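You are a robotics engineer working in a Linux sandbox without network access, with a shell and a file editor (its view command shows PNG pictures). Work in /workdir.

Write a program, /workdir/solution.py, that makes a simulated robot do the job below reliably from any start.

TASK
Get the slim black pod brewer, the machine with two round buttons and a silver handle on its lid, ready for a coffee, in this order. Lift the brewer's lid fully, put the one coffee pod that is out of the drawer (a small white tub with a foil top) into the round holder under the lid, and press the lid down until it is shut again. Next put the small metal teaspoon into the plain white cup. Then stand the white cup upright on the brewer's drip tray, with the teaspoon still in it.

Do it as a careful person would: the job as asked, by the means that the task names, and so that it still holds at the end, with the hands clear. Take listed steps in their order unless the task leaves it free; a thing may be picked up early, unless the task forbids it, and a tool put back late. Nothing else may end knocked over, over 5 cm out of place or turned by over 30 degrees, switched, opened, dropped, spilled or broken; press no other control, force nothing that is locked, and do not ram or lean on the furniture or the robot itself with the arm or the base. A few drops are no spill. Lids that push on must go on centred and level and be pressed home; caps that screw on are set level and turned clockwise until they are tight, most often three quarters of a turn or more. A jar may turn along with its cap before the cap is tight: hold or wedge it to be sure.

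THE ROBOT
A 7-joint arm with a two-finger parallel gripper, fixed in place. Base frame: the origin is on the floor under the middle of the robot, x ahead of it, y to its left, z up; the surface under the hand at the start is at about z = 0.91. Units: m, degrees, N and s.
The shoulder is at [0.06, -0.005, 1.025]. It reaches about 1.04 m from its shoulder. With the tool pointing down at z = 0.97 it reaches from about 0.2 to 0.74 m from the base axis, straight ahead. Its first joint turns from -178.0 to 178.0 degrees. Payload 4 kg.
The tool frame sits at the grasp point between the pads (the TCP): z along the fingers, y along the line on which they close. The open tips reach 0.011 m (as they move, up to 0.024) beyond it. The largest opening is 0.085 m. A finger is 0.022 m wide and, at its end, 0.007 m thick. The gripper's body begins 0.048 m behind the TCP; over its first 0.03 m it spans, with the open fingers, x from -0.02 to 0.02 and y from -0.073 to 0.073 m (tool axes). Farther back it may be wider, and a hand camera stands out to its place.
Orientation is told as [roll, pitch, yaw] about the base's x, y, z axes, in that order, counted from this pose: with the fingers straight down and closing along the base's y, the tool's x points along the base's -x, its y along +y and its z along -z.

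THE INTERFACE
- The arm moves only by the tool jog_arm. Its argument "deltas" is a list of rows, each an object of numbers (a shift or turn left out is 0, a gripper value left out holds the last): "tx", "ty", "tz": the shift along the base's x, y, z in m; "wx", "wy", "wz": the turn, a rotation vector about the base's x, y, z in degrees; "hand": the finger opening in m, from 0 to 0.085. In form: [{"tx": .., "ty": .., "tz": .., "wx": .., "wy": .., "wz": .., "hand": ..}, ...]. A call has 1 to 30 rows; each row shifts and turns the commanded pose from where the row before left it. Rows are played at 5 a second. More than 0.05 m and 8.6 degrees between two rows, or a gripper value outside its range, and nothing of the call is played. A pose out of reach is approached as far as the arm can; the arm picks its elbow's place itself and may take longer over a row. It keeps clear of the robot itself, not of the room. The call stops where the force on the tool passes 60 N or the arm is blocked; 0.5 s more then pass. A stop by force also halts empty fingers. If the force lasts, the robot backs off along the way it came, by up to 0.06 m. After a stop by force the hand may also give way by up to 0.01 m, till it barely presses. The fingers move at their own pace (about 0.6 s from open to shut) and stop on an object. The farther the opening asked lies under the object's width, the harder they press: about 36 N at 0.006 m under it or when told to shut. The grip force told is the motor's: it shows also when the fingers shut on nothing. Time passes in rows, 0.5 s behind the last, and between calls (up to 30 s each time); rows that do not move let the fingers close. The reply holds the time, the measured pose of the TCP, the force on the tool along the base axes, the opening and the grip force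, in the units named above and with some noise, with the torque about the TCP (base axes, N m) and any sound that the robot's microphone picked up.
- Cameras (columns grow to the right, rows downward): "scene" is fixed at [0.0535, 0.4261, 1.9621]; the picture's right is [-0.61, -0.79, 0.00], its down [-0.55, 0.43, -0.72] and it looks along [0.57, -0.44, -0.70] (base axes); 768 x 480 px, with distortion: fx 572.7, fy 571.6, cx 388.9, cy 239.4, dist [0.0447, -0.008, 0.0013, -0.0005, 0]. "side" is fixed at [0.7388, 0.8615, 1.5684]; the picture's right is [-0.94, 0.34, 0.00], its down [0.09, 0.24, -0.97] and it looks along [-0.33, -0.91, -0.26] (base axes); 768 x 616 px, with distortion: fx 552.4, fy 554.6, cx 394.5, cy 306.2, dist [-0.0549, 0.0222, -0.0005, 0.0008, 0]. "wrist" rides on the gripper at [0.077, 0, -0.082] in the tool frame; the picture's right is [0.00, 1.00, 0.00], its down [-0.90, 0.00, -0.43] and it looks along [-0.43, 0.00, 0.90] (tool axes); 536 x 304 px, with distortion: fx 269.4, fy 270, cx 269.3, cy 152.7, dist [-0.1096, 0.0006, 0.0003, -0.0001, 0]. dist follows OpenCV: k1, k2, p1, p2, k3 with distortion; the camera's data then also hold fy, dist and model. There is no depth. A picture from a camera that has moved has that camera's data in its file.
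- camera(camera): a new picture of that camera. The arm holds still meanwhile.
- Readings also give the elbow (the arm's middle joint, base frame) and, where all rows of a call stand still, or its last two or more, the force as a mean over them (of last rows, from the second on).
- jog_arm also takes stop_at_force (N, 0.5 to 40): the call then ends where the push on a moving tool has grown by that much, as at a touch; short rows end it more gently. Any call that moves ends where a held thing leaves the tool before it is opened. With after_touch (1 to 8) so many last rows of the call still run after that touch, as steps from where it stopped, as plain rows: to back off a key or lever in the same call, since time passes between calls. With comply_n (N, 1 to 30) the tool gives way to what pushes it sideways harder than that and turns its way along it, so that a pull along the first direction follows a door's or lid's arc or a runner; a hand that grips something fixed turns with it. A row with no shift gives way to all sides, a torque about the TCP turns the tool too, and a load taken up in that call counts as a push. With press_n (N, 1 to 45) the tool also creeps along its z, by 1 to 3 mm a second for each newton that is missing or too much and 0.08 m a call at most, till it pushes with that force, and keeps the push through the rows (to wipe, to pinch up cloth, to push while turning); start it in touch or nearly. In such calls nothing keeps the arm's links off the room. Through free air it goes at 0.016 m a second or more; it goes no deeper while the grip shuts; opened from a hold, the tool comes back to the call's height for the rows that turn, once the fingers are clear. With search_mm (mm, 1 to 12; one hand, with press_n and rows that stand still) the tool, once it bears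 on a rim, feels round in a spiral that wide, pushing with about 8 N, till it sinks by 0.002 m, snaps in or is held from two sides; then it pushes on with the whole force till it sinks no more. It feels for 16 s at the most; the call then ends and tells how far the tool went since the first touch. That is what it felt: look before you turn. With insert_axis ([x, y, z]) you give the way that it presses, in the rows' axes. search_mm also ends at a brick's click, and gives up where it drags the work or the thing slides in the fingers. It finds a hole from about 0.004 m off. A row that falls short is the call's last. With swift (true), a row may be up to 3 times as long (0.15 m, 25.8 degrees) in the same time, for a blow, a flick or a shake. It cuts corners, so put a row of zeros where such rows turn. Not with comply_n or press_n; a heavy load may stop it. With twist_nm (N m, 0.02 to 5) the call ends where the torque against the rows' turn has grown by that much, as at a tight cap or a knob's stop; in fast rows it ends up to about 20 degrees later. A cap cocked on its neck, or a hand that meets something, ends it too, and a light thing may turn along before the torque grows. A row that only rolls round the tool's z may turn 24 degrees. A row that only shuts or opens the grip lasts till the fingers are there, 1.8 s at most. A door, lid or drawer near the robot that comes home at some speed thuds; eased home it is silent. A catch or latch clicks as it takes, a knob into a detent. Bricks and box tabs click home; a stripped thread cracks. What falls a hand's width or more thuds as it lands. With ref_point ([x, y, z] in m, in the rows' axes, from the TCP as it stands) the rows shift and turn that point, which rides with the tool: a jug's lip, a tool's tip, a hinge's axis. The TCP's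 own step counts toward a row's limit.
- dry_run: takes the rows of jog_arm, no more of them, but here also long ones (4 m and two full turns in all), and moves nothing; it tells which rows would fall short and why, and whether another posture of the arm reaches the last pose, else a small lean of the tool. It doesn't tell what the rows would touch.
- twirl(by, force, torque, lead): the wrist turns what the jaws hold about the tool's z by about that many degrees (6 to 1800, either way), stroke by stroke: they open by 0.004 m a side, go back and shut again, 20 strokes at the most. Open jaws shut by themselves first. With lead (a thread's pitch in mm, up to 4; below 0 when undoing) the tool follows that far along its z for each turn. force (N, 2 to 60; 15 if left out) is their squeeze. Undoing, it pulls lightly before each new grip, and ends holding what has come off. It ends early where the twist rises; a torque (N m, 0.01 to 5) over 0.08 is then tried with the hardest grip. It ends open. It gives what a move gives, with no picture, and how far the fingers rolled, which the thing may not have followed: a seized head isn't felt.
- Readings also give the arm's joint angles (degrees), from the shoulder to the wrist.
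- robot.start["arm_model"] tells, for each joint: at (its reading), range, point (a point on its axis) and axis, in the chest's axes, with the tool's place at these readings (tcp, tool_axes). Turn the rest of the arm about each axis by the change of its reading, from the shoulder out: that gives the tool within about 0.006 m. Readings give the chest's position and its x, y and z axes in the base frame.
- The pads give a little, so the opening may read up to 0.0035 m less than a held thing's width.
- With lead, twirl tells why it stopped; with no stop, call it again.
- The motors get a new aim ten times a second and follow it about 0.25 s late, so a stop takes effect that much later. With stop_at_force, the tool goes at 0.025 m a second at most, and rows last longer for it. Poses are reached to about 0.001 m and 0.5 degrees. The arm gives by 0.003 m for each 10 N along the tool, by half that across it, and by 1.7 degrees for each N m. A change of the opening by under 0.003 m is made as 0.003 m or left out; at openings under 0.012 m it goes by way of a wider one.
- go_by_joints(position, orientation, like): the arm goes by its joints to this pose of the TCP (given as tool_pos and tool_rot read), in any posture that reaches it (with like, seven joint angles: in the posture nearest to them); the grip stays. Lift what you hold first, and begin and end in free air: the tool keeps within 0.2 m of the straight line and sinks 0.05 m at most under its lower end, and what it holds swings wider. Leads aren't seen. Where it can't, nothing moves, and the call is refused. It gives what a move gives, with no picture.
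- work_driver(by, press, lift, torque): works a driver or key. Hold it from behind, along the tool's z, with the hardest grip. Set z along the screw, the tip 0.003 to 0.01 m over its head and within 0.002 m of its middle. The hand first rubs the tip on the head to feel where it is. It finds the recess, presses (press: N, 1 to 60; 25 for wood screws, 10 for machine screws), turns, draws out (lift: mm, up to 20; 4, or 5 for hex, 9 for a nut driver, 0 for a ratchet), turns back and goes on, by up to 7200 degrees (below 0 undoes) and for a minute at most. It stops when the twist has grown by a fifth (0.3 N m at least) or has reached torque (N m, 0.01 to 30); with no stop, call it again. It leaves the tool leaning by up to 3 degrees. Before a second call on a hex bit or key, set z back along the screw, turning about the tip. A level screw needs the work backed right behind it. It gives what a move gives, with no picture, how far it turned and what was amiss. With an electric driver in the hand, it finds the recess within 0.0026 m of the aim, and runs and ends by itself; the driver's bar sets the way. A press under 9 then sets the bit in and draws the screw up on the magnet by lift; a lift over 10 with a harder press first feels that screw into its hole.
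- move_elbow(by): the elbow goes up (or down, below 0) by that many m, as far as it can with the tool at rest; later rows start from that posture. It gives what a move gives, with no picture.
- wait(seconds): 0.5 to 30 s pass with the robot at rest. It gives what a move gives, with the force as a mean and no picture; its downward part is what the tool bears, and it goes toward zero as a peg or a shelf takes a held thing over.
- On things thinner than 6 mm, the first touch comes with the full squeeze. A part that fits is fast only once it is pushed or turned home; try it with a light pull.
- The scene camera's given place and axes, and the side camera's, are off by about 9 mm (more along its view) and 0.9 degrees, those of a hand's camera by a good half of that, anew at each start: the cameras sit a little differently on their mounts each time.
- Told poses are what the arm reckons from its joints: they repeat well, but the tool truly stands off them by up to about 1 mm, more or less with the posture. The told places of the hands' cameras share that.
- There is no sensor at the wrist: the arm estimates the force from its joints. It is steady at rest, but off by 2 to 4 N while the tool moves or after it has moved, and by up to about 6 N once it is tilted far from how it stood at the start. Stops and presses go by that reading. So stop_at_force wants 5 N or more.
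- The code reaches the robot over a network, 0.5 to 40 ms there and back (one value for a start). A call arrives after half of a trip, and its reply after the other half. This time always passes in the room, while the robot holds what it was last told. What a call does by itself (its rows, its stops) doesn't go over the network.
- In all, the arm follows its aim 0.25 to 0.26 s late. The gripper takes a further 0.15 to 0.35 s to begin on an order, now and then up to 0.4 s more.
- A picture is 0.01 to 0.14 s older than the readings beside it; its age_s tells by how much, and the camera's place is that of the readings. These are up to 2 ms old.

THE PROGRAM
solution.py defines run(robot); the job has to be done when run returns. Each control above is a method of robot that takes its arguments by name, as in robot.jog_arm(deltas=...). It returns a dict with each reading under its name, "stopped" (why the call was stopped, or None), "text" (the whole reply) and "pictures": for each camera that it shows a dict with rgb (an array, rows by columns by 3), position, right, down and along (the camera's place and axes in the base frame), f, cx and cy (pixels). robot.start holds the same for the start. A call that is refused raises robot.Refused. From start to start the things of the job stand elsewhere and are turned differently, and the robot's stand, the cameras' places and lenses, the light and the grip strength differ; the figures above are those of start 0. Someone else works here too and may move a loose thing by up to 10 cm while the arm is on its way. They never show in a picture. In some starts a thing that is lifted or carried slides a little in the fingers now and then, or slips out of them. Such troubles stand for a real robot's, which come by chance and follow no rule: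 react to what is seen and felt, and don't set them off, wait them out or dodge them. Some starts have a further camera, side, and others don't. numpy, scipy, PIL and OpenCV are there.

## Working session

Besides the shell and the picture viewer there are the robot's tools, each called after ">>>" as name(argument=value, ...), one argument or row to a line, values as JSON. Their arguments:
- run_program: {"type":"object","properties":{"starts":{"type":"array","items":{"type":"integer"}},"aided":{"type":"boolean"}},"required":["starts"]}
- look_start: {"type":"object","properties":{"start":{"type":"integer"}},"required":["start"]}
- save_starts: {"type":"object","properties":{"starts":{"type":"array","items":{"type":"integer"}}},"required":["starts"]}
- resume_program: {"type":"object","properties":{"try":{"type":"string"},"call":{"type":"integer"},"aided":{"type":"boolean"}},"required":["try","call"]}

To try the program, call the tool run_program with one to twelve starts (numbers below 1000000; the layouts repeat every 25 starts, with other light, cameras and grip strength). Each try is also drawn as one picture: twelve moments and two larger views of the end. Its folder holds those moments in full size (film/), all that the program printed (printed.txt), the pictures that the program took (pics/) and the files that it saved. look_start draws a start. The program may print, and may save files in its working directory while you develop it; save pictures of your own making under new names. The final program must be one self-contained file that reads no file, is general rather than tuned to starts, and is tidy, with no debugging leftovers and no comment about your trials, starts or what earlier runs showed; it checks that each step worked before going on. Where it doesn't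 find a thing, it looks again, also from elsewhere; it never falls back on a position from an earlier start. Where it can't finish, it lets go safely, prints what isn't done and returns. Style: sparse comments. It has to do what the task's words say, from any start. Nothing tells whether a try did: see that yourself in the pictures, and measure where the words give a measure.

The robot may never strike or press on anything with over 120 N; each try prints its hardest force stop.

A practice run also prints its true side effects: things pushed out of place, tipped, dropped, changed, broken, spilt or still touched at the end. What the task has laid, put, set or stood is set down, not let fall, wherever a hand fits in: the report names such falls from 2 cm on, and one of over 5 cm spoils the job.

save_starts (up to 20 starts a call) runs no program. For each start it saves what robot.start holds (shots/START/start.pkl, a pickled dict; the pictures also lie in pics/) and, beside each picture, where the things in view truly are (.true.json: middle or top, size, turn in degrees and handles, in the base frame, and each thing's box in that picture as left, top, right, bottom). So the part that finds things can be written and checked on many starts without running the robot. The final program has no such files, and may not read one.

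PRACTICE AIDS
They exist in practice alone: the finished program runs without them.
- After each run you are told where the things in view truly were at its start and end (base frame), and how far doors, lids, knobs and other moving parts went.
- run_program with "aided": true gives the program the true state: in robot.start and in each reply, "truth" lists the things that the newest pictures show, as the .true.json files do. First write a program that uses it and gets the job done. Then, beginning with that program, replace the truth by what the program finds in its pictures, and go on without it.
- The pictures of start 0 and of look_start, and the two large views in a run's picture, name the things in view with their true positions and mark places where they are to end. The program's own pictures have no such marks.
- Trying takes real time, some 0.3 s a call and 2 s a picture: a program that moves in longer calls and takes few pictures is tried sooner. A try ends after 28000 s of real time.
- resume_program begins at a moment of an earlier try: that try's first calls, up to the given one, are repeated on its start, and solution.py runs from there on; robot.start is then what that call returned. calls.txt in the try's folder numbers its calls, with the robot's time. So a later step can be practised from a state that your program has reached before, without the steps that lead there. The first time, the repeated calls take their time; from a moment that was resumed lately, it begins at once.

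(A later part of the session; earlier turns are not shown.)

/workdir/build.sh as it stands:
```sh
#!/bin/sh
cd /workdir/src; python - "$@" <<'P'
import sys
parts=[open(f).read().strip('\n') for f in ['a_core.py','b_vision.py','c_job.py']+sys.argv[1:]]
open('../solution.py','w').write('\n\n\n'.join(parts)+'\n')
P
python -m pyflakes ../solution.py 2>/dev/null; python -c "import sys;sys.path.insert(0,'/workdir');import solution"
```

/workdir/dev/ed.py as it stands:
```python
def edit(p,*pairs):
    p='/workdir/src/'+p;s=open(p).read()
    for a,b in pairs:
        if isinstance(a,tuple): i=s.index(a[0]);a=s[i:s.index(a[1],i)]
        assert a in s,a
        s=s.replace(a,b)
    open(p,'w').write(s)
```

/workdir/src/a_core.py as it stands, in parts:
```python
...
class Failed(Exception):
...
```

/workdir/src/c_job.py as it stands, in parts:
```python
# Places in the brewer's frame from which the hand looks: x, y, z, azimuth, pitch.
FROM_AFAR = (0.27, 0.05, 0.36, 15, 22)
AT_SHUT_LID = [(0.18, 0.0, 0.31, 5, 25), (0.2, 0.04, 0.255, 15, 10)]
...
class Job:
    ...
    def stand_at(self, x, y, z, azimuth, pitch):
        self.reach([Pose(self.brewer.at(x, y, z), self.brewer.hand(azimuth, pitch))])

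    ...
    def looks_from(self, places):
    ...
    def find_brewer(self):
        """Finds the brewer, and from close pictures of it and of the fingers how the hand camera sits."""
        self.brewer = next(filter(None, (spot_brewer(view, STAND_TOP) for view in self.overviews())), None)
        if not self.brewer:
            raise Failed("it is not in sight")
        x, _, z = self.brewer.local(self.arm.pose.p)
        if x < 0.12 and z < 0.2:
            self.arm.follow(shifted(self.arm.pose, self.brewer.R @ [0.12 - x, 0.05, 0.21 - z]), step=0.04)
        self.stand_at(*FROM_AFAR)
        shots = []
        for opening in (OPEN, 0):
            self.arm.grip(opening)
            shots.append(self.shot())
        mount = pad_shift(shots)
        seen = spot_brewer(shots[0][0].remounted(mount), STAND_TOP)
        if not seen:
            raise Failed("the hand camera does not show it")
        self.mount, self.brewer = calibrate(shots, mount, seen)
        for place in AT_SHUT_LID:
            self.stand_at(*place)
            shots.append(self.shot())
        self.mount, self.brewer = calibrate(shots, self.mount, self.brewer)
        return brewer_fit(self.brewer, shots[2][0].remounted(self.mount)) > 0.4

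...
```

```bash
cd /workdir && cat src/b_vision.py; cat src/d_log.py; cat dev/ed.py dev/lib.py dev/m1.py
```

```text
class View:
    """One picture, with the geometry of its camera."""

    def __init__(self, picture):
        self.axes = np.array([picture["right"], picture["down"], picture["along"]], float)
        self.place = np.array(picture["position"], float)
        self.focal = np.array([picture["f"], picture.get("fy", picture["f"])])
        self.centre = np.array([picture["cx"], picture["cy"]])
        self.dist = picture.get("dist", [0.0] * 5)
        rgb = np.asarray(picture["rgb"], np.float32)
        grey = rgb.max(2)
        self.brown = np.clip(((rgb[..., 0] - rgb[..., 2]) / (grey + 30) - 0.25) / 0.15, 0, 1)
        self.grey = grey / max(float(np.percentile(grey, 97)), 60.0)
        self.hidden = np.zeros(grey.shape, np.uint8)
        self.blurred = {}

    def remounted(self, error):
        """The same picture, its camera shifted and turned on its mount."""
        view = copy(self)
        view.place = self.place + error[:3] @ self.axes
        view.axes = turn(-error[3:]) @ self.axes
        return view

    def without(self, *shapes):
        """The same picture with the outlines of these sets of points blanked out."""
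        view = copy(self)
        view.hidden, view.blurred = self.hidden.copy(), {}
        for points in shapes:
            points = points[(points - self.place) @ self.axes[2] > 0.01]
            if len(points) > 2:
                cv2.fillConvexPoly(view.hidden, cv2.convexHull(self.pixels(points).round().astype(np.int32)), 1)
        return view

    def pixels(self, points):
        p = (points - self.place) @ self.axes.T
        depth = np.maximum(p[..., 2], 1e-3)
        x, y = np.clip(p[..., 0] / depth, -9, 9), np.clip(p[..., 1] / depth, -9, 9)
        k1, k2, p1, p2, k3 = self.dist
        r = np.minimum(x * x + y * y, 2.0)
        gain = 1 + r * (k1 + r * (k2 + r * k3)) + 2 * p1 * y + 2 * p2 * x
        pixels = np.stack([x * gain + p2 * r, y * gain + p1 * r], -1) * self.focal + self.centre
        return np.where(p[..., 2:] > 0.01, pixels, -99.0)

    def read(self, pixels, blur=0.7):
        """Brightness at these pixels; NaN where they are hidden or outside the picture."""
        if blur not in self.blurred:
            self.blurred[blur] = np.where(self.hidden, np.nan, cv2.GaussianBlur(self.grey, (0, 0), blur))
        return ndimage.map_coordinates(self.blurred[blur], [pixels[..., 1], pixels[..., 0]], order=1, cval=np.nan)

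    def at(self, points):
        return self.read(self.pixels(points))

    def span(self, length, point):
        return self.focal[0] * length / np.linalg.norm(point - self.place)

    def trace(self, edges):
        """Pixels of edges, and unit steps across them toward their dark side."""
        at, dark, along = self.pixels(edges)
        across = (along - at)[..., ::-1] * [1, -1]
        across *= np.sign((across * (dark - at)).sum(-1, keepdims=True))
        return at, across / (np.linalg.norm(across, axis=-1, keepdims=True) + 1e-9)

    def drop(self, at, across, width):
        return self.read(at - width * across, 0.6 * width) - self.read(at + width * across, 0.6 * width)

    def match(self, edges, width=1.5):
        """From -1 to 1, how well the picture shows each of these edge points."""
        drop = self.drop(*self.trace(edges), width)
        return drop / (abs(drop) + 0.1)


def average(values, least=0.6):
    """The mean along the last axis; unseen values count as zero only where under this share was seen."""
    return np.nansum(values, -1) / np.maximum(np.isfinite(values).sum(-1), least * values.shape[-1])


def settle(model, guess, spread, reaches=(5, 4, 3, 2)):
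    """Parameters at which the (view, edges) pairs of a model lie on the edges in their pictures."""
    x = guess = np.array(guess, float)
    for reach in reaches:
        marks = []
        for view, edges in model(x):
            at, across = view.trace(edges)
            steps = np.linspace(-reach, reach, 10 * reach + 1)
            drops = np.nan_to_num(view.drop(at + steps[:, None, None] * across, across, 1.2))
            best = drops.argmax(0)
            sure = (drops.max(0) > 0.04) & (abs(steps[best]) < reach)
            marks.append((at + steps[best, None] * across, across * sure[:, None]))

        def misfit(trial):
            gaps = [((view.pixels(edges[0]) - at) * across).sum(1)
                    for (view, edges), (at, across) in zip(model(trial), marks)]
            return np.concatenate(gaps + [(trial - guess) / spread])

        x = optimize.least_squares(misfit, x, x_scale=spread, loss="soft_l1", f_scale=0.7, max_nfev=6).x
    return x


def edges_of(points, dark, along):
    """Edge points, each with a neighbour on its dark side and one along the edge."""
    return np.stack([points, points + 0.001 * dark, points + 0.001 * along])


def segment(a, b, dark, n):
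    return edges_of(np.linspace(a, b, n + 2)[1:-1], np.array(dark), unit(np.subtract(b, a)))


def arc(centre, radius, start, stop, n, outward=1):
    angles = np.radians(np.linspace(start, stop, 2 * n + 1)[1::2])
    radial = np.column_stack([np.cos(angles), np.sin(angles), 0 * angles])
    return edges_of(centre + radius * radial, outward * radial, np.cross(UP, radial))


def pad_edges(opening):
    """Outlines of the grey finger plates that face the hand camera, in tool axes."""
    edges, x = [], 0.0117
    tip = tip_reach(opening) - 0.0051 + 0.014 * opening
    for side in (-1, 1):
        inner, outer, back = side * (opening / 2 + 0.0008), side * (opening / 2 + 0.0058), tip - 0.0337
        edges += [segment((x, inner, back), (x, inner, tip), (0, -side, 0), 8 if opening > 0.01 else 0),
                  segment((x, outer, back), (x, outer, tip), (0, side, 0), 8),
                  segment((x, inner, tip), (x, outer, tip), (0, 0, 1), 4),
                  segment((x, inner, back), (x, outer, back), (0, 0, -1), 4)]
    return np.concatenate(edges, 1)


def finger_shapes(tool, opening):
    tip, half = tip_reach(opening), opening / 2
    boxes = [box for side in (-1, 1) for box in (
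        grid((-0.012, 0.013), side * np.array([half - 0.001, half + 0.009]), (tip - 0.04, tip - 0.002)),
        grid((-0.012, 0.013), side * np.array([half, half + 0.018]), (tip - 0.05, tip - 0.022)),
        grid((-0.016, 0.018), side * np.array([half, half + 0.035]), (-0.07, tip - 0.04)))]
    return [tool.p + box @ tool.R.T for box in boxes]


def solid_shape(solid):
    rim = arc(0, 1, 0, 360, 16)[0] if solid.round else grid((-1, 1), (-1, 1), (0,))
    return solid.centre + np.vstack([rim + UP, rim - UP]) * solid.half @ solid.R.T


BUTTONS = np.array([[0.0748, -0.022, -0.0015], [0.0748, 0.022, -0.0015]])
LID_TOP = np.concatenate([arc(BUTTONS[0], 0.0107, 0, 360, 14), arc(BUTTONS[1], 0.0107, 0, 360, 14),
                          segment((0.1505, -0.022, -0.02), (0.1505, 0.022, -0.02), (-1, 0, 0), 10),
                          segment((0.137, -0.0252, -0.022), (0.15, -0.0252, -0.022), (0, -1, 0), 4),
                          segment((0.137, 0.0252, -0.022), (0.15, 0.0252, -0.022), (0, 1, 0), 4)], 1)
LID_UNDER = arc(np.array([0.07, 0, -0.032]), 0.0555, -120, 120, 32, -1)
FUNNEL = arc(HOLDER + 0.002 * UP, 0.039, -70, 70, 16, -1)
FOIL = arc(np.zeros(3), 0.0245, 0, 360, 24)


def sees_lid_top(brewer, view):
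    return brewer.lid_axes()[:, 2] @ (view.place - brewer.on_lid(BUTTONS[0])) > 0


def brewer_edges(brewer, top):
    return brewer.on_lid(LID_TOP) if top else np.concatenate([brewer.on_lid(LID_UNDER), brewer.at(FUNNEL)], 1)


def brewer_fit(brewer, view, width=1.5):
    return average(view.match(brewer_edges(brewer, sees_lid_top(brewer, view)), width))


def refit_brewer(brewer, view, spread, reaches=(5, 4, 3, 2)):
    """The brewer moved onto its picture, within this spread of x, y, z, turn and lid angle."""
    top = sees_lid_top(brewer, view)
    return brewer.moved(settle(lambda x: [(view, brewer_edges(brewer.moved(x), top))], np.zeros(5), spread, reaches))


def track_brewer(brewer, view):
    """The brewer near where it is expected, with its fit."""
    shifts = grid(*[np.linspace(-0.024, 0.024, 17)] * 2, [0], [0], [0])
    edges = brewer_edges(brewer, sees_lid_top(brewer, view))
    rough = brewer.moved(shifts[average(view.match(edges[:, None] + shifts[:, None, :3], 3)).argmax()])
    found = [refit_brewer(guess, view, (0.004, 0.004, 0.0003, 1, 3)) for guess in (brewer, rough)]
    return max(((brewer_fit(b, view), b) for b in found), key=first)


def spot_brewer(view, floor):
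    """The shut brewer that faces the robot, known by two bright rings and a silver tab on its black lid; or None."""
    cell = 0.002
    xs, ys = np.arange(-0.1, 1.1, cell), np.arange(-0.9, 0.9, cell)
    plane = grid(xs, ys, [floor + PIVOT[2] + BUTTONS[0, 2]]).reshape(len(xs), len(ys), 3)
    top = np.log(np.nan_to_num(view.at(plane), nan=1) + 0.05).astype(np.float32)
    radius = cell * np.hypot(*np.mgrid[-13:14, -13:14])
    disc = (radius < 0.011).astype(np.float32)
    around = cv2.dilate(cv2.blur(top, (3, 3)), ((radius > 0.017) & (radius < 0.026)).astype(np.uint8))
    inside = cv2.filter2D(top, -1, disc / disc.sum())
    rings = np.argwhere((inside == ndimage.maximum_filter(inside, 9)) & (inside > around) & (around < np.log(0.5)))
    best = (0.3, None)
    for a, b in combinations(plane[tuple(rings.T)], 2):
        if abs(np.linalg.norm(b - a) - 0.044) < 0.009:
            front = np.cross(UP, b - a)
            facing = azimuth_of(front if front @ a < 0 else -front)
            guess = Brewer((a + b) / 2 - turn(UP * np.radians(facing)) @ (PIVOT + BUTTONS.mean(0)), facing)
            brewer = refit_brewer(guess, view, (0.02, 0.02, 0.0005, 6, 0.001))
            fit = view.match(brewer.on_lid(LID_TOP))
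            score = min(average(fit[:14]), average(fit[14:28]), average(abs(fit[28:])))
            best = max(best, (score, brewer), key=first)
    return best[1]


def pad_shift(shots):
    """Roughly how far the hand camera is off its told place, from (view, tool pose, opening) shots of the fingers."""
    shifts = grid(*[np.arange(-0.012, 0.0121, 0.0012)] * 2, np.arange(-0.021, 0.0211, 0.003))
    fits = [view.match((tool.p + pad_edges(opening) @ tool.R.T)[:, None] - (shifts @ view.axes)[:, None], 2.5)
            for view, tool, opening in shots]
    return np.append(shifts[average(np.hstack(fits)).argmax()], np.zeros(3))


def calibrate(shots, mount, brewer):
    """The hand camera's error on its mount and the brewer's place, fitted together to these shots."""
    clear = [view.without(*finger_shapes(tool, opening)) for view, tool, opening in shots]
    pads = [(view, tool.p + pad_edges(opening) @ tool.R.T) for view, tool, opening in shots]

    def model(x):
        lid = brewer.moved(np.append(x[6:], 0)).on_lid(LID_TOP)
        return [(view.remounted(x[:6]), edges) for view, edges in pads + [(view, lid) for view in clear]]

    x = settle(model, np.append(mount, np.zeros(4)), [0.005] * 3 + [0.008] * 3 + [0.01, 0.01, 0.002, 3], (6, 5, 4, 3, 2))
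    return x[:6], brewer.moved(np.append(x[6:], 0))


def tub_edges(tub, eye):
    """The outline of a tub, or of many at once, as seen from this place."""
    shape, top, axis = tub.shape, tub.top[..., None, :], tub.axis[..., None, :]
    taper = (shape.shoulder - shape.foot) / shape.height
    sight = eye - top + axis * shape.height / 2
    above = (sight * axis).sum(-1, keepdims=True)
    distance = np.linalg.norm(sight - above * axis, axis=-1, keepdims=True) + 1e-9
    near = (sight - above * axis) / distance
    side = np.cross(axis, near)
    graze = np.arccos(np.clip(((shape.shoulder + shape.foot) / 2 + above * taper) / distance, -0.9, 0.9))
    flip = np.pi * (above < 0)

    def ring(angle, depth, radius):
        radial = near * np.cos(angle) + side * np.sin(angle)
        return top - depth * axis + radius * radial, radial

    rim = ring(np.pi + flip + np.radians(np.linspace(-90, 90, 13))[:, None], 0, shape.rim)
    foot = ring(flip + np.radians(np.linspace(-65, 65, 7))[:, None], shape.height, shape.foot)
    depth = shape.height * np.tile(np.linspace(0.35, 0.85, 5), 2)[:, None]
    walls = ring(graze * np.repeat([-1, 1], 5)[:, None], depth, shape.shoulder - taper * depth)
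    return np.concatenate([edges_of(*rim, np.cross(axis, rim[1])), edges_of(*foot, np.cross(axis, foot[1])),
                           edges_of(*walls, axis + taper * walls[1])], -2)


def foil_fit(pod, view, outline):
    """Positive where the pod's foil would be in sight and the picture shows its brown print there."""
    spokes = 0.75 * (outline[..., :13, :] - pod.top[..., None, :])
    pixels = view.pixels(pod.top[..., None, :] + np.concatenate([spokes, -spokes], -2))
    brown = ndimage.map_coordinates(view.brown, [pixels[..., 1], pixels[..., 0]], order=1).mean(-1)
    in_sight = np.clip(4 * (pod.axis * unit(view.place - pod.top)).sum(-1), 0, 1)
    return (0.6 * in_sight * (np.minimum(brown, 0.4) - 0.25))[..., None]


def tub_fit(tub, views, blur=0.0):
    """How well the pictures show a tub that is white inside its outline and darker around it."""
    fits = []
    for view in views:
        edges = tub_edges(tub, view.place)
        inside = view.at(0.75 * edges[0] + 0.25 * edges[0].mean(-2, keepdims=True))
        width = np.clip(round(2 * view.span(blur, tub.top.reshape(-1, 3).mean(0))) / 2, 1.5, 7)
        fit = view.match(edges, width) - np.clip(1.5 - 4 * inside, 0, 1)
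        fits.append(fit + (foil_fit(tub, view, edges[0]) if tub.shape is POD else 0))
    return average(np.concatenate(fits, -1), 0.7 / np.sqrt(len(views)))


def tumbled_axes(shape):
    slope = (shape.shoulder - shape.foot) / shape.height
    return np.vstack([unit(level(np.arange(0, 360, 20)) + slope * UP), -UP])


def tubs_on(shape, ground, axes):
    """Trial tubs that rest at these places with these axes."""
    heights = np.where(abs(axes[:, 2:]) > 0.99, shape.height, shape.shoulder + shape.foot) / 2
    tops = ground[:, None] + heights * UP + axes * shape.height / 2
    return Tub(shape, tops.reshape(-1, 3), np.tile(axes, (len(ground), 1)))


def refit_tub(tub, views):
    standing = abs(tub.axis[2]) > 0.99

    def moved(x):
        axis = turn(UP * x[3]) @ tub.axis
        return Tub(tub.shape, tub.top + x[:3] + (axis - tub.axis) * tub.shape.height / 2, axis)

    return moved(settle(lambda x: [(view, tub_edges(moved(x), view.place)) for view in views], np.zeros(4),
                        [0.01, 0.01, 0.0005 if standing else 0.001, 0.2], (6, 4, 3, 2)))


def spot_tub(views, trials, step, *guesses):
    """Of these trial tubs, this far apart, and these guesses, the one that the pictures show best, with its fit."""
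    shape, tops, axes = trials
    fits = np.concatenate([tub_fit(Tub(shape, tops[k:k + 5000], axes[k:k + 5000]), views, 0.8 * step)
                           for k in range(0, len(tops), 5000)])
    tubs = [refit_tub(tub, views) for tub in [Tub(shape, tops[k], axes[k]) for k in np.argsort(-fits)[:3]] + list(guesses)]
    return max(((tub_fit(tub, views), tub) for tub in tubs), key=first)


def seated_fit(view, brewer):
    """How well the picture shows the foil of a pod that sits level in the holder."""
    centres = HOLDER + grid(*[np.linspace(-0.004, 0.004, 9)] * 2, (-0.006, -0.004))
    return average(view.match(brewer.at(FOIL[:, None] + centres[:, None]))).max()


def spot_spoon(views, brewer, height, ranges):
    """The best likeness of a spoon that lies at this height within these ranges, with its fit."""
    cell = 0.0015
    middle = np.array([ranges[0] + ranges[1], ranges[2] + ranges[3], 2 * height]) / 2
    half = int((np.hypot(ranges[1] - ranges[0], ranges[3] - ranges[2]) / 2 + 0.08) / cell)
    steps = cell * np.arange(-half, half + 1)
    plane = grid(steps, steps, [0]).reshape(len(steps), len(steps), 3)
    maps = [view.at(brewer.at(middle + plane)) for view in views]

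    def ahead(image, distance, axis=0):
        return np.roll(image, -round(distance / cell), axis)

    def stretch(image, start, stop):
        """Means over this stretch of the spoon's length, by the place of its middle."""
        n = round((stop - start) / cell)
        total, seen = (cv2.blur(part.astype(np.float32), (1, n)) for part in (np.nan_to_num(image), np.isfinite(image)))
        return ahead(total / np.maximum(seen, 0.7), (start + stop - SPOON_LENGTH) / 2)

    def likeness(azimuth):
        spin = cv2.getRotationMatrix2D((half, half), -azimuth, 1)
        lines, bowls = [], []
        for top in (cv2.warpAffine(image, spin, image.shape, borderValue=np.nan) for image in maps):
            flanks = np.fmax(ahead(top, 0.009, 1), ahead(top, -0.009, 1))
            rise = np.max([ahead(top, d, 1) * (1 - 30 * abs(d)) for d in cell * np.arange(-3, 4)], 0) - flanks
            lines.append(np.clip(rise / 0.15, 0, 1) * (0.7 + 0.3 * np.clip((top - flanks) / 0.15, 0, 1)))
            bowls.append(np.clip((np.minimum(ahead(top, 0.0075, 1), ahead(top, -0.0075, 1)) - 0.15) / 0.25, 0, 1))
        line, bowl = (np.nansum(m, 0) / np.where(np.isnan(m).all(0), np.nan, np.isfinite(m).sum(0))
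                      for m in map(np.array, (lines, bowls)))
        handle = np.minimum(stretch(line, 0, 0.047), stretch(line, 0.047, 0.094))
        fit = (0.3 * handle + 0.35 * stretch(line, 0, 0.094) + 0.35 * np.minimum(stretch(bowl, 0.1, 0.12), 2 * handle)
               - 0.12 * stretch(line, -0.015, 0) - 0.15 * stretch(bowl, 0.08, 0.094))
        points = middle + plane @ turn(UP * np.radians(azimuth)).T
        x, y = points[..., 0], points[..., 1]
        fit[(x < ranges[0]) | (x > ranges[1]) | (y < ranges[2]) | (y > ranges[3])] = -1
        return fit.max(), azimuth, tuple(points.reshape(-1, 3)[fit.argmax()])

    rough = max(map(likeness, range(0, 360, 6)))[1]
    fit, azimuth, centre = max(map(likeness, range(rough - 5, rough + 6)))
    along = level(brewer.facing + azimuth)
    return fit, Spoon(brewer.at(centre) - along * SPOON_LENGTH / 2, along)


def handle_fit(views, cup):
    """How well the pictures show the end of a spoon's handle that leans out over the cup's rim."""
    rim = cup.top + arc(0, cup.shape.rim, 0, 360, 40)[0]
    rim = [np.vstack([a, b, a - 0.002 * UP, b - 0.002 * UP]) for a, b in zip(rim, np.roll(rim, 1, 0))]
    azimuths, slopes, radii = grid(np.arange(0, 360, 3), np.radians([55, 59, 63, 67]), (0.029, 0.032, 0.035)).T
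    outward = level(azimuths)
    lean = (outward * np.cos(slopes)[:, None] + UP * np.sin(slopes)[:, None])[:, None]
    points = (cup.top + outward * radii[:, None])[:, None] + lean * np.linspace(0.008, 0.056, 25)[:, None]
    fits = []
    for view in (view.without(*rim) for view in views):
        across = 0.007 * unit(np.cross(lean, points - view.place))
        left, right = (view.at(points) - view.at(points + side) for side in (across, -across))
        ridge = np.minimum(abs(left), abs(right)) * np.sign(np.sign(left) + np.sign(right))
        ridge /= abs(ridge) + 0.06
        fits.append(abs(average(ridge[:, :12], 0.9)) - 0.7 * abs(average(ridge[:, 18:])))
    return np.sort(fits, 0)[-2:].mean(0).max()




# ---- dev logging
import json as _json, sys as _sys, time as _time, functools as _ft
_run = run
def run(robot):
    np.set_printoptions(suppress=True, linewidth=200)
    log = open('log.txt', 'w'); S = []; known = {}; last = {}; T0 = _time.process_time()
    def P(*a): print(*a, file=log, flush=True)
    job = Job(robot)
    def tb():
        t = known.get('pod brewer'); return Brewer([*t['centre'][:2], 1.005], t['yaw'] - 90) if t else job.brewer
    def note(r):
        for t in r.get('truth', []): known[t['name']] = t
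    def changes():
        for n in ('dark roast pod', 'teaspoon', 'coffee cup', 'pod brewer', 'brewer lid'):
            t = known.get(n)
            if not t: continue
            s = t['now'] if n == 'brewer lid' else (t['centre'], t['yaw'], t['tilt'])
            if last.get(n) != s:
                last[n] = s
                P('        *', n, *([s] if n in ('brewer lid', 'pod brewer') else [tb().local(np.array(t['centre'])).round(3), round((t['yaw'] - tb().facing + 180) % 360 - 180), t['tilt']]))
    note(robot.start); changes()
    class R:
        start = robot.start; Refused = robot.Refused
        def camera(s, camera):
            r = robot.camera(camera=camera); note(r); changes(); a = job.arm
            S.append(dict(cam=camera, tag=_sys._getframe(3).f_code.co_name, w=a.opening, p=a.pose.p.tolist(), R=a.pose.R.tolist(), mount=list(job.mount), truth={n: t for n, t in known.items() if n in ('dark roast pod', 'teaspoon', 'coffee cup', 'pod brewer', 'brewer lid')}))
            P('    pic', len(S) - 1, camera); return r
        def __getattr__(s, n):
            def f(**k):
                r = getattr(robot, n)(**k); b = tb()
                P('    %s %s %.1f' % (_sys._getframe(2).f_code.co_name, n[:3], r['time_s']), b.local(np.array(r['tool_pos'])).round(3) if b else '', 'w %.4f' % r['grip_width'], 'F', np.round(r['force']), 'q', np.round(r['joint angles']), (r['stopped'] or '')[:60], r.get('heard', '') or ''); note(r); changes()
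                return r
            return f
    job.robot = job.arm.robot = R()
    def show(x):
        b = tb()
        if isinstance(x, Tub): return '%s(%s %s)' % (x.shape.name, b.local(x.top - x.axis * x.shape.height / 2).round(3), (x.axis @ b.R).round(2))
        if isinstance(x, Spoon): return 'spoon(%s %.0f)' % (b.local(x.end + x.along * .0675).round(3), azimuth_of(x.along @ b.R) - 90)
        if isinstance(x, Brewer): return 'brewer(%s %.1f lid %.1f)' % ((b.local(x.origin) * 1000).round(1) if b else x.origin, (x.facing - (b.facing if b else 0) + 180) % 360 - 180, x.lid)
        if isinstance(x, Plan): z = x.fetch[1].R[:, 2] @ b.R; return 'plan(%.2f az %.0f pitch %.0f)' % (x.cost, azimuth_of(-z), np.degrees(np.arcsin(-z[2])))
        if isinstance(x, tuple): return ' '.join(map(show, x))
        if isinstance(x, (float, np.floating)): return '%.2f' % x
        if isinstance(x, np.ndarray): return str((x * 1000).round(1))
        return str(x)[:30]
    def wrap(f, name, top=False):
        @_ft.wraps(f)
        def g(*a, **k):
            if top: P(name, 'cpu %.0f' % (_time.process_time() - T0))
            try: r = f(*a, **k)
            except Exception as e: P('  !!', name, repr(e)[:150]); raise
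            if r is not None: P('  =', name, show(r))
            return r
        return g
    G = globals(); saved = {n: G[n] for n in ('spot_brewer', 'calibrate', 'track_brewer', 'spot_tub', 'spot_spoon', 'seated_fit', 'handle_fit')}
    for n, f in saved.items(): G[n] = wrap(f, n)
    for n in ('find_brewer', 'lift_lid', 'load_pod', 'shut_lid', 'put_spoon', 'set_cup', 'lid_is_up', 'pod_is_in', 'lid_is_shut', 'spoon_is_in', 'cup_is_set', 'tap_pod', 'move_cup'): setattr(job, n, wrap(getattr(job, n), n, True))
    for n in ('choose', 'stand_at'): setattr(job, n, wrap(getattr(job, n), n))
    try: G.get('hook', lambda job: None)(job); job.work()
    finally:
        G.update(saved); P('end cpu %.0f' % (_time.process_time() - T0)); _json.dump(S, open('shots.json', 'w'))
def edit(p,*pairs):
    p='/workdir/src/'+p;s=open(p).read()
    for a,b in pairs:
        if isinstance(a,tuple): i=s.index(a[0]);a=s[i:s.index(a[1],i)]
        assert a in s,a
        s=s.replace(a,b)
    open(p,'w').write(s)
exec(''.join(open('/workdir/src/'+f).read()+'\n' for f in('a_core.py','b_vision.py','c_job.py')))
from data import *
np.set_printoptions(suppress=True,precision=4,linewidth=170)
def draw(view,pts,col=(0,255,0),im=None,sc=3,rgb=None):
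    if im is None: im=cv2.resize(gam(rgb) if rgb is not None else cv2.cvtColor((255*np.clip(view.grey,0,1)**.7).astype(np.uint8),cv2.COLOR_GRAY2BGR),None,fx=sc,fy=sc,interpolation=cv2.INTER_CUBIC)
    for p in view.pixels(np.reshape(pts,(-1,3))): cv2.circle(im,tuple(((p+.5)*sc-.5).round().astype(int)),1,col,-1)
    return im
from lib import *
import sys
S=shots(sys.argv[1]);idx=[int(x) for x in sys.argv[2].split(',')] if len(sys.argv)>2 else range(len(S))
ims=[]
for i in idx:
    s=S[i]
    if s['cam']!='wrist':continue
    im=cv2.resize(gam(s['pic']['rgb']),(402,228),interpolation=cv2.INTER_AREA);cv2.putText(im,f"{i} {s['tag']}",(4,14),0,.5,(0,255,0),1);ims.append(im)
while len(ims)%4: ims.append(ims[0]*0)
cv2.imwrite('/workdir/v/m.png',np.vstack([np.hstack(ims[k:k+4]) for k in range(0,len(ims),4)]))
```

```bash
cd /workdir/dev && python - <<'E'
from ed import edit
edit('c_job.py',("FROM_AFAR = (0.27, 0.05, 0.36, 15, 22)","FROM_AFAR = [(0.24, 0.03, 0.34, 15, 22), (0.24, 0.0, 0.33, 0, 15), (0.21, 0.03, 0.35, 10, 25)]"),
("""        self.stand_at(*FROM_AFAR)
        shots = []
""","""        if not next(self.looks_from(FROM_AFAR), None):
            raise Failed("the hand cannot get in front of it")
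        shots = []
"""))
E
cd .. && ./build.sh d_log.py
```

```text
(no output)
```

>>> run_program(
  starts=[1,3,2],
  aided=true,
)

```text
start 1: the program ran to its end; ended at 48 s after 7 calls; force stops 0; side effects: none; picture: runs/012_start1/film.png
truly, at the start (base frame, m): brewer lid middle [0.571, 0.1, 1.272], turned to 0.0 degrees (shut 0.0, open 80.0); dark roast pod middle [0.544, 0.127, 1.043], turned 135.0 degrees; teaspoon middle [0.502, -0.021, 1.007], turned 135.0 degrees; coffee cup middle [0.41, 0.071, 1.053], turned 135.0 degrees; brewer's drip tray top [0.56, 0.112, 1.022], turned 135.0 degrees; pod brewer middle [0.608, 0.064, 1.131], turned -135.0 degrees; dishwasher tablet middle [0.397, -0.225, 0.922], turned 135.0 degrees; pod stand middle [0.536, 0.048, 0.962], turned -135.0 degrees; dishwasher tablet middle [0.44, -0.267, 0.922], turned 135.0 degrees; tablet tray middle [0.403, -0.262, 0.922], turned 135.0 degrees; brewer tank middle [0.663, 0.008, 1.25], turned -135.0 degrees; dishwasher tablet middle [0.366, -0.256, 0.922], turned 135.0 degrees; dishwasher tablet middle [0.409, -0.298, 0.922], turned 135.0 degrees; large cup button middle [0.543, 0.098, 1.286], slid to -0.0 (shut 0.0, open 0.002); pod drawer middle [0.493, 0.09, 0.939], slid to 0.0 (shut 0.0, open 0.25); coffee pod box middle [0.727, -0.122, 1.332], turned -135.0 degrees
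truly, at the end (base frame, m): brewer lid middle [0.571, 0.1, 1.272], turned to 0.0 degrees (shut 0.0, open 80.0); dark roast pod middle [0.544, 0.127, 1.043], turned 135.0 degrees; teaspoon middle [0.502, -0.021, 1.007], turned 135.0 degrees; coffee cup middle [0.41, 0.071, 1.053], turned 135.0 degrees; brewer's drip tray top [0.56, 0.112, 1.022], turned 135.0 degrees; large cup button middle [0.543, 0.098, 1.286], slid to -0.0 (shut 0.0, open 0.002); small cup button middle [0.574, 0.129, 1.286], slid to -0.0 (shut 0.0, open 0.002); pod brewer middle [0.608, 0.064, 1.131], turned -135.0 degrees; pod stand middle [0.536, 0.048, 0.962], turned -135.0 degrees; dishwasher tablet middle [0.397, -0.225, 0.922], turned 135.0 degrees; brewer tank middle [0.663, 0.008, 1.25], turned -135.0 degrees; pod drawer middle [0.493, 0.09, 0.939], slid to 0.0 (shut 0.0, open 0.25); dishwasher tablet middle [0.366, -0.256, 0.922], turned 135.0 degrees; tablet tray middle [0.403, -0.262, 0.922], turned 135.0 degrees; dishwasher tablet middle [0.44, -0.267, 0.922], turned 135.0 degrees; dishwasher tablet middle [0.409, -0.298, 0.922], turned 135.0 degrees
truly, parts that move: brewer lid turns from 0 (shut) to 80 (open) degrees: 0 at the start, 0 to 0 on the way, 0 at the end; large cup button slides from 0 (shut) to 2 (open) mm: -0 at the start, -0 to -0 on the way, -0 at the end; pod drawer slides from 0 (shut) to 250 (open) mm: 0 at the start, 0 to 0 on the way, 0 at the end; small cup button slides from 0 (shut) to 2 (open) mm: -0 at the start, -0 to -0 on the way, -0 at the end
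find brewer: the hand cannot get in front of it
find brewer: the hand cannot get in front of it
find brewer: the hand cannot get in front of it
find brewer: the hand cannot get in front of it
find brewer: the hand cannot get in front of it
find brewer: the hand cannot get in front of it
Not done: find the brewer, lift the lid, put the pod into the holder, shut the lid, put the teaspoon into the cup, stand the cup on the drip tray

start 3: the program ran to its end; ended at 49 s after 7 calls; force stops 0; side effects: none; picture: runs/012_start3/film.png
truly, at the start (base frame, m): brewer lid middle [0.642, 0.171, 1.272], turned to 0.0 degrees (shut 0.0, open 80.0); dark roast pod middle [0.615, 0.198, 1.043], turned 135.0 degrees; teaspoon middle [0.573, 0.049, 1.007], turned 135.0 degrees; coffee cup middle [0.481, 0.141, 1.053], turned 135.0 degrees; brewer's drip tray top [0.631, 0.182, 1.022], turned 135.0 degrees; dishwasher tablet middle [0.468, -0.154, 0.922], turned 135.0 degrees; dishwasher tablet middle [0.511, -0.197, 0.922], turned 135.0 degrees; dishwasher tablet middle [0.437, -0.185, 0.922], turned 135.0 degrees; tablet tray middle [0.474, -0.191, 0.922], turned 135.0 degrees; dishwasher tablet middle [0.479, -0.228, 0.922], turned 135.0 degrees; pod stand middle [0.606, 0.118, 0.962], turned -135.0 degrees; pod brewer middle [0.679, 0.134, 1.131], turned -135.0 degrees; blue tumbler middle [0.339, -0.339, 0.992], turned 135.0 degrees; brewer tank middle [0.734, 0.079, 1.25], turned -135.0 degrees; pod drawer middle [0.564, 0.161, 0.939], slid to 0.0 (shut 0.0, open 0.25); large cup button middle [0.614, 0.168, 1.286], slid to -0.0 (shut 0.0, open 0.002)
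truly, at the end (base frame, m): brewer lid middle [0.642, 0.171, 1.272], turned to 0.0 degrees (shut 0.0, open 80.0); dark roast pod middle [0.615, 0.198, 1.043], turned 135.0 degrees; brewer top [0.633, 0.18, 1.207], turned -135.0 degrees; teaspoon middle [0.573, 0.049, 1.007], turned 135.0 degrees; coffee cup middle [0.481, 0.141, 1.053], turned 135.0 degrees; brewer's drip tray top [0.631, 0.182, 1.022], turned 135.0 degrees; large cup button middle [0.614, 0.168, 1.286], slid to -0.0 (shut 0.0, open 0.002); dishwasher tablet middle [0.468, -0.154, 0.922], turned 135.0 degrees; dishwasher tablet middle [0.437, -0.185, 0.922], turned 135.0 degrees; tablet tray middle [0.474, -0.191, 0.922], turned 135.0 degrees; dishwasher tablet middle [0.511, -0.197, 0.922], turned 135.0 degrees; small cup button middle [0.645, 0.199, 1.286], slid to -0.0 (shut 0.0, open 0.002); dishwasher tablet middle [0.479, -0.228, 0.922], turned 135.0 degrees; pod stand middle [0.606, 0.118, 0.962], turned -135.0 degrees; pod brewer middle [0.679, 0.134, 1.131], turned -135.0 degrees; pod drawer middle [0.564, 0.161, 0.939], slid to 0.0 (shut 0.0, open 0.25)
truly, parts that move: brewer lid turns from 0 (shut) to 80 (open) degrees: 0 at the start, 0 to 0 on the way, 0 at the end; pod drawer slides from 0 (shut) to 250 (open) mm: 0 at the start, 0 to 0 on the way, 0 at the end; large cup button slides from 0 (shut) to 2 (open) mm: -0 at the start, -0 to -0 on the way, -0 at the end; small cup button slides from 0 (shut) to 2 (open) mm: -0 at the start, -0 to -0 on the way, -0 at the end
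find brewer: the hand cannot get in front of it
find brewer: the hand cannot get in front of it
find brewer: the hand cannot get in front of it
find brewer: the hand cannot get in front of it
find brewer: the hand cannot get in front of it
find brewer: the hand cannot get in front of it
Not done: find the brewer, lift the lid, put the pod into the holder, shut the lid, put the teaspoon into the cup, stand the cup on the drip tray

start 2: the program ran to its end; ended at 113 s after 65 calls; force stops 0; side effects: none; picture: runs/012_start2/film.png
truly, at the start (base frame, m): brewer lid middle [0.483, 0.425, 1.272], turned to 0.0 degrees (shut 0.0, open 80.0); dark roast pod middle [0.445, 0.425, 1.043], turned -180.0 degrees; teaspoon middle [0.52, 0.29, 1.007], turned -180.0 degrees; coffee cup middle [0.39, 0.29, 1.053], turned 180.0 degrees; brewer's drip tray top [0.467, 0.425, 1.022], turned 180.0 degrees; dishwasher tablet middle [0.59, 0.072, 0.922], turned -180.0 degrees; dishwasher tablet middle [0.59, 0.028, 0.922], turned -180.0 degrees; tablet tray middle [0.62, 0.05, 0.922], turned -180.0 degrees; dishwasher tablet middle [0.65, 0.072, 0.922], turned -180.0 degrees; dishwasher tablet middle [0.65, 0.028, 0.922], turned -180.0 degrees; blue tumbler middle [0.629, -0.15, 0.992], turned 180.0 degrees; pod stand middle [0.495, 0.363, 0.962], turned -90.0 degrees; pod drawer middle [0.435, 0.362, 0.939], slid to 0.0 (shut 0.0, open 0.25); pod brewer middle [0.535, 0.425, 1.131], turned -90.0 degrees; large cup button middle [0.465, 0.403, 1.286], slid to -0.0 (shut 0.0, open 0.002); brewer tank middle [0.613, 0.425, 1.25], turned -90.0 degrees
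truly, at the end (base frame, m): brewer lid middle [0.483, 0.425, 1.272], turned to -0.0 degrees (shut 0.0, open 80.0); dark roast pod middle [0.469, 0.426, 1.229], turned -175.0 degrees; brewer top [0.47, 0.425, 1.207], turned -90.0 degrees; teaspoon middle [0.52, 0.29, 1.007], turned 180.0 degrees; coffee cup middle [0.39, 0.29, 1.053], turned 180.0 degrees; brewer's drip tray top [0.467, 0.425, 1.022], turned 180.0 degrees; large cup button middle [0.465, 0.403, 1.286], slid to -0.0 (shut 0.0, open 0.002); small cup button middle [0.465, 0.447, 1.286], slid to -0.0 (shut 0.0, open 0.002); pod brewer middle [0.535, 0.425, 1.131], turned -90.0 degrees; pod drawer middle [0.435, 0.362, 0.939], slid to 0.0 (shut 0.0, open 0.25); pod stand middle [0.495, 0.362, 0.962], turned -90.0 degrees; brewer tank middle [0.613, 0.425, 1.25], turned -90.0 degrees; ice button middle [0.458, 0.635, 1.18], slid to -0.0 (shut 0.0, open 0.002); white cloth middle [0.205, 0.504, 0.921], its own corners [[0.114, 0.56, 0.921], [0.115, 0.559, 0.923], [0.308, 0.522, 0.923], [0.309, 0.523, 0.921]], 58% lying open; ice maker lid middle [0.562, 0.635, 1.241], turned to -0.0 degrees (shut 0.0, open 85.0); sealed water jug middle [0.287, 0.68, 1.047], turned -90.0 degrees
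truly, parts that move: brewer lid turns from 0 (shut) to 80 (open) degrees: 0 at the start, 0 to 80 on the way, -0 at the end; pod drawer slides from 0 (shut) to 250 (open) mm: 0 at the start, 0 to 0 on the way, 0 at the end; large cup button slides from 0 (shut) to 2 (open) mm: -0 at the start, -0 to -0 on the way, -0 at the end; small cup button slides from 0 (shut) to 2 (open) mm: -0 at the start, -0 to -0 on the way, -0 at the end; ice button slides from 0 (shut) to 2 (open) mm: -0 at the start, -0 to -0 on the way, -0 at the end; ice maker lid turns from 0 (shut) to 85 (open) degrees: -0 at the start, -0 to -0 on the way, -0 at the end
put spoon: the teaspoon is not in sight
spoon is in: the cup is not in sight
put spoon: the teaspoon is not in sight
spoon is in: the cup is not in sight
put spoon: the teaspoon is not in sight
spoon is in: the cup is not in sight
put spoon: the teaspoon is not in sight
spoon is in: the cup is not in sight
put spoon: the teaspoon is not in sight
spoon is in: the cup is not in sight
put spoon: the teaspoon is not in sight
spoon is in: the cup is not in sight
Not done: put the teaspoon into the cup, stand the cup on the drip tray
```

```bash
cd /workdir && head -30 runs/012_start1/log.txt | cut -c1-200; echo; cut -c1-190 runs/012_start2/log.txt | head -150
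```

```text
        * dark roast pod [0.09  0.001 0.038] 0 0
        * teaspoon [0.015 0.135 0.002] 0 0
        * coffee cup [0.145 0.135 0.048] 0 0
        * pod brewer ([0.608, 0.064, 1.131], -135.0, 0)
        * brewer lid 0.0
find_brewer cpu 0
    pic 0 scene
  = spot_brewer brewer([ 3.7 -6.9 -0.1] 0.4 lid 0.0)
    follow jog 2.1 [0.122 0.288 0.21 ] w 0.0851 F [ 1. -0.  1.] q [   2.   -6.   12.   81.    1.  105. -170.]  
  !! stand_at Failed('the arm has no free way')
  !! stand_at Failed('the arm has no free way')
  !! stand_at Failed('the arm has no free way')
  !! find_brewer Failed('the hand cannot get in front of it')
find_brewer cpu 10
    pic 1 scene
  = spot_brewer brewer([ 3.6 -6.9 -0.1] 0.4 lid 0.0)
  !! stand_at Failed('the arm has no free way')
  !! stand_at Failed('the arm has no free way')
  !! stand_at Failed('the arm has no free way')
  !! find_brewer Failed('the hand cannot get in front of it')
find_brewer cpu 21
    pic 2 scene
  = spot_brewer brewer([ 3.6 -7.1 -0.1] 0.4 lid 0.0)
  !! stand_at Failed('the arm has no free way')
  !! stand_at Failed('the arm has no free way')
  !! stand_at Failed('the arm has no free way')
  !! find_brewer Failed('the hand cannot get in front of it')
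find_brewer cpu 30
    pic 3 scene
  = spot_brewer brewer([ 3.6 -7.  -0.1] 0.4 lid 0.0)

        * dark roast pod [ 0.09  -0.     0.038] 0 0
        * teaspoon [0.015 0.135 0.002] 0 0
        * coffee cup [0.145 0.135 0.048] 0 0
        * pod brewer ([0.535, 0.425, 1.131], -90.0, 0)
        * brewer lid 0.0
find_brewer cpu 0
    pic 0 scene
  = spot_brewer brewer([18.1  3.2 -0.1] -0.0 lid 0.0)
    follow jog 1.6 [0.138 0.389 0.21 ] w 0.0851 F [0. 3. 0.] q [-47.  13. -70.  69.  12. 106. 161.]  
  !! stand_at Failed('it is out of reach')
  !! stand_at Failed('it is out of reach')
    reach go_ 5.0 [0.118 0.348 0.207] w 0.0851 F [-0. -1.  0.] q [-27.  15. -70.  69.  28. 106. 111.]  
    reach go_ 8.1 [0.111 0.288 0.222] w 0.0851 F [-0. -2. -0.] q [-11.  16. -72.  71.  42. 107.  62.]  
    reach go_ 11.3 [0.119 0.21  0.253] w 0.0851 F [ 2. -1. -1.] q [  5.  17. -76.  73.  57. 108.  13.]  
    reach go_ 14.5 [0.155 0.119 0.297] w 0.0851 F [1. 0. 1.] q [ 22.  16. -76.  75.  69. 106. -36.]  
    reach go_ 17.7 [0.228 0.033 0.349] w 0.0851 F [ 1. -0.  2.] q [ 37.  17. -80.  76.  83. 106. -86.]  
    pic 1 wrist
    pic 2 wrist
    find_brewer jog 19.3 [0.228 0.033 0.35 ] w 0.0000 F [ 1. -0.  2.] q [ 37.  17. -80.  77.  83. 106. -86.]  
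    pic 3 wrist
  = spot_brewer brewer([-2.8 -1.1 -0.2] 0.1 lid 0.0)
  = calibrate [ 3.7  2.7  1.   4.5  1.1 -4.9] brewer([-4.3 -1.6 -0.8] 0.3 lid 0.0)
    follow jog 21.4 [ 0.176 -0.001  0.309] w 0.0000 F [0. 1. 3.] q [ 45.  22. -65.  75.  86. 102. -90.]  
    pic 4 wrist
    follow jog 22.5 [0.196 0.039 0.255] w 0.0000 F [1. 2. 3.] q [  32.   10.  -69.  111.   92.   86. -114.]  
    pic 5 wrist
  = calibrate [ 3.7  2.4  0.9 -0.1  0.7 -6. ] brewer([-2.  -1.2  0.1] 0.3 lid 0.0)
  = find_brewer True
lift_lid cpu 2
    follow jog 23.7 [0.194 0.016 0.234] w 0.0000 F [0. 2. 3.] q [  45.   22.  -61.  116.  105.  100. -125.]  
    follow jog 30.0 [0.151 0.03  0.406] w 0.0000 F [3. 2. 5.] q [ 24.   4. -65.  95.  96.  74. -97.]  
        * dark roast pod [ 0.09  -0.     0.038] 0 0
        * teaspoon [0.015 0.135 0.002] 0 0
        * brewer lid 80.0
lid_is_up cpu 2
    reach jog 31.1 [0.158 0.002 0.435] w 0.0000 F [1. 0. 4.] q [ 32.  11. -68.  86. 101.  84. -90.]  
    reach go_ 32.7 [0.178 0.016 0.448] w 0.0000 F [2. 2. 3.] q [ 50.  13. -54.  74.  96.  95. -90.]  
    reach go_ 34.3 [ 0.192 -0.04   0.36 ] w 0.0000 F [1. 1. 4.] q [ 70.  20. -34.  74.  91.  97. -92.]  
    follow jog 36.0 [ 0.188 -0.     0.36 ] w 0.0000 F [1. 3. 4.] q [ 66.  14. -34.  81.  88.  94. -94.]  
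    looks_from jog 38.2 [0.188 0.    0.36 ] w 0.0851 F [1. 1. 4.] q [ 66.  14. -34.  81.  88.  94. -94.]  
    pic 6 wrist
  = track_brewer 0.68 brewer([-0.2 -0.2  3.6] 0.1 lid 78.8)
  = seated_fit -0.08
  = lid_is_up True
load_pod cpu 2
    follow jog 40.3 [0.25  0.11  0.154] w 0.0851 F [2. 4. 4.] q [  70.   11.  -39.  122.   76.   95. -133.]  
    pic 7 wrist
    follow jog 41.5 [0.235 0.02  0.128] w 0.0851 F [1. 1. 5.] q [  75.   29.  -34.  106.   82.  103. -135.]  
    pic 8 wrist
  = spot_tub 0.77 cup([0.146 0.134 0.049] [0. 0. 1.])
  = spot_tub 0.89 pod([ 0.091 -0.001  0.041] [0. 0. 1.])
    take jog 43.3 [0.235 0.02  0.128] w 0.0704 F [1. 2. 4.] q [  75.   29.  -34.  106.   82.  103. -135.]  
  = choose plan(0.10 az 5 pitch 11)
    follow jog 44.9 [0.162 0.006 0.081] w 0.0704 F [2. 2. 4.] q [  67.   32.  -30.  113.   94.   92. -142.]  
    pic 9 wrist
  = spot_tub 0.91 pod([ 0.09  -0.001  0.04 ] [0. 0. 1.])
    follow jog 46.8 [ 0.098 -0.     0.069] w 0.0704 F [-0.  2.  3.] q [  61.   34.  -26.  112.  102.   86. -141.]  
    pic 10 wrist
  = spot_tub 0.69 pod([ 0.09  -0.001  0.039] [0. 0. 1.])
    take jog 48.5 [ 0.099 -0.     0.07 ] w 0.0416 F [-1.  2.  3.] q [  61.   34.  -27.  112.  101.   85. -140.]  
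        * dark roast pod [ 0.09  -0.001  0.038] 0 0
    follow jog 54.2 [0.073 0.    0.288] w 0.0416 F [2. 2. 5.] q [  54.   17.  -30.   90.   90.   77. -102.]  
        * dark roast pod [ 0.064 -0.001  0.256] 0 0
    feel jog 57.8 [0.073 0.    0.267] w 0.0416 F [2. 0. 4.] q [  54.   18.  -29.   93.   92.   77. -106.] stopped in row 14: the force on the tool changed by as much  
        * dark roast pod [ 0.064 -0.001  0.235] 1 1
    load_pod jog 58.7 [0.073 0.001 0.267] w 0.0504 F [3. 1. 4.] q [  54.   18.  -30.   92.   91.   78. -106.]  
        * dark roast pod [ 0.066 -0.001  0.224] 5 0
    follow jog 59.4 [0.073 0.001 0.292] w 0.0504 F [1. 2. 3.] q [  54.   17.  -30.   88.   90.   78. -101.]  
    let_go jog 60.7 [0.152 0.007 0.307] w 0.0504 F [3. 3. 2.] q [  61.   14.  -33.   89.   87.   88. -101.]  
pod_is_in cpu 4
lid_is_up cpu 4
    follow jog 61.6 [ 0.19  -0.001  0.363] w 0.0504 F [2. 1. 4.] q [ 67.  14. -34.  80.  88.  95. -93.]  
    looks_from jog 62.7 [0.189 0.    0.363] w 0.0851 F [1. 1. 4.] q [ 67.  14. -34.  80.  88.  95. -93.]  
    pic 11 wrist
  = track_brewer 0.67 brewer([-0.4 -0.7  3.9] 0.2 lid 78.7)
  = seated_fit 0.72
  = lid_is_up True
  = pod_is_in True
shut_lid cpu 5
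    shut_lid jog 64.3 [0.189 0.    0.364] w 0.0000 F [1. 1. 2.] q [ 67.  14. -34.  80.  88.  95. -93.]  
    reach go_ 68.3 [0.193 0.112 0.195] w 0.0000 F [1. 1. 2.] q [ 52.   8. -26.  82.  40.  90. -50.]  
    reach go_ 71.5 [0.293 0.093 0.179] w 0.0000 F [-1.  1. -1.] q [ 38.   0. -15.  83. -10.  85.  -4.]  
    reach go_ 74.7 [0.301 0.034 0.366] w 0.0000 F [-4.  2.  1.] q [ 28.  -8.   0.  86. -60.  80.  40.]  
    reach go_ 77.6 [0.036 0.096 0.443] w 0.0000 F [-4.  4.  5.] q [  5.  10.   1.  73. -83.  78.  82.]  
    follow jog 81.9 [0.13  0.017 0.389] w 0.0000 F [-3.  3.  1.] q [ 14.  -0.  -6.  95. -87.  61.  93.]  
        * brewer lid 28.9
    reach jog 83.1 [ 0.15  -0.012  0.41 ] w 0.0000 F [-1.  4.  4.] q [ 17.  -1.  -9.  92. -85.  55.  88.]  
    reach go_ 87.0 [ 0.281 -0.097  0.408] w 0.0000 F [1. 3. 2.] q [ 29.   3. -19.  73. -54.  59.  50.]  
    reach go_ 89.6 [ 0.353 -0.129  0.454] w 0.0000 F [-2.  2.  1.] q [ 36.   8. -35.  53. -20.  63.  11.]  
    reach go_ 92.3 [ 0.373 -0.133  0.559] w 0.0000 F [-3.  1.  3.] q [ 49.  12. -44.  34.  10.  67. -27.]  
    reach go_ 94.9 [ 0.331 -0.098  0.672] w 0.0000 F [-2.  4.  3.] q [ 58.  15. -52.  15.  37.  70. -66.]  
    reach go_ 96.7 [ 0.222 -0.1    0.53 ] w 0.0000 F [-2.  3.  3.] q [ 47.  14. -55.  42.  58.  71. -66.]  
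    reach go_ 98.6 [ 0.108 -0.025  0.407] w 0.0000 F [0. 0. 3.] q [ 38.  12. -50.  67.  73.  72. -66.]  
    follow jog 99.6 [0.127 0.006 0.393] w 0.0000 F [-1.  1.  2.] q [ 32.   5. -50.  75.  67.  67. -68.]  
    follow jog 101.7 [0.157 0.005 0.304] w 0.0000 F [1. 3. 4.] q [ 35.   4. -50.  93.  74.  64. -86.]  
        * brewer lid 7.9
    feel jog 105.1 [0.155 0.006 0.284] w 0.0000 F [2. 1. 6.] q [ 35.   4. -50.  97.  76.  63. -90.] stopped in row 14: the force on the tool changed by as much  thud
        * brewer lid -0.0
    follow jog 106.2 [0.184 0.016 0.324] w 0.0000 F [3. 2. 1.] q [ 36.   1. -51.  91.  70.  67. -83.]  
lid_is_shut cpu 7
    reach jog 107.3 [ 0.184 -0.014  0.35 ] w 0.0000 F [-1.  1.  2.] q [ 41.   8. -53.  82.  74.  76. -81.]  
    reach go_ 109.2 [ 0.208 -0.027  0.326] w 0.0000 F [2. 0. 1.] q [ 68.  19. -36.  67.  77.  99. -86.]  
    follow jog 110.1 [0.18  0.    0.313] w 0.0000 F [1. 3. 2.] q [ 62.  15. -35.  75.  74.  92. -88.]  
    looks_from jog 111.6 [0.18  0.001 0.313] w 0.0851 F [0. 4. 2.] q [ 62.  15. -35.  75.  74.  92. -88.]  
    pic 12 wrist
  = track_brewer 0.66 brewer([-3.1 -1.1  0. ] 0.1 lid -0.8)
  = lid_is_shut True
put_spoon cpu 7
    follow jog 113.4 [0.197 0.12  0.19 ] w 0.0851 F [0. 2. 2.] q [  54.    2.  -34.  106.   63.   80. -105.]  
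    pic 13 wrist
  = spot_tub 0.61 cup([0.145 0.134 0.048] [0. 0. 1.])
  = spot_tub 0.21 cup([0.067 0.167 0.035] [0.16 0.98 0.09])
  !! stand_at Failed('the arm has no free way')
  !! stand_at Failed('the arm has no free way')
  !! stand_at Failed('the arm has no free way')
  !! put_spoon Failed('the teaspoon is not in sight')
spoon_is_in cpu 15
  !! stand_at Failed('the arm has no free way')
  !! stand_at Failed('the arm has no free way')
  !! stand_at Failed('the arm has no free way')
  !! stand_at Failed('the arm has no free way')
  !! stand_at Failed('the arm has no free way')
  !! stand_at Failed('the arm has no free way')
  !! spoon_is_in Failed('the cup is not in sight')
put_spoon cpu 29
  !! stand_at Failed('the arm has no free way')
  !! stand_at Failed('the arm has no free way')
  !! stand_at Failed('the arm has no free way')
  !! stand_at Failed('the arm has no free way')
  !! put_spoon Failed('the teaspoon is not in sight')
spoon_is_in cpu 39
  !! stand_at Failed('the arm has no free way')
  !! stand_at Failed('the arm has no free way')
  !! stand_at Failed('the arm has no free way')
  !! stand_at Failed('the arm has no free way')
  !! stand_at Failed('the arm has no free way')
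  !! stand_at Failed('the arm has no free way')
  !! spoon_is_in Failed('the cup is not in sight')
put_spoon cpu 53
  !! stand_at Failed('the arm has no free way')
  !! stand_at Failed('the arm has no free way')
  !! stand_at Failed('the arm has no free way')
  !! stand_at Failed('the arm has no free way')
  !! put_spoon Failed('the teaspoon is not in sight')
spoon_is_in cpu 63
  !! stand_at Failed('the arm has no free way')
  !! stand_at Failed('the arm has no free way')
  !! stand_at Failed('the arm has no free way')
  !! stand_at Failed('the arm has no free way')
  !! stand_at Failed('the arm has no free way')
```

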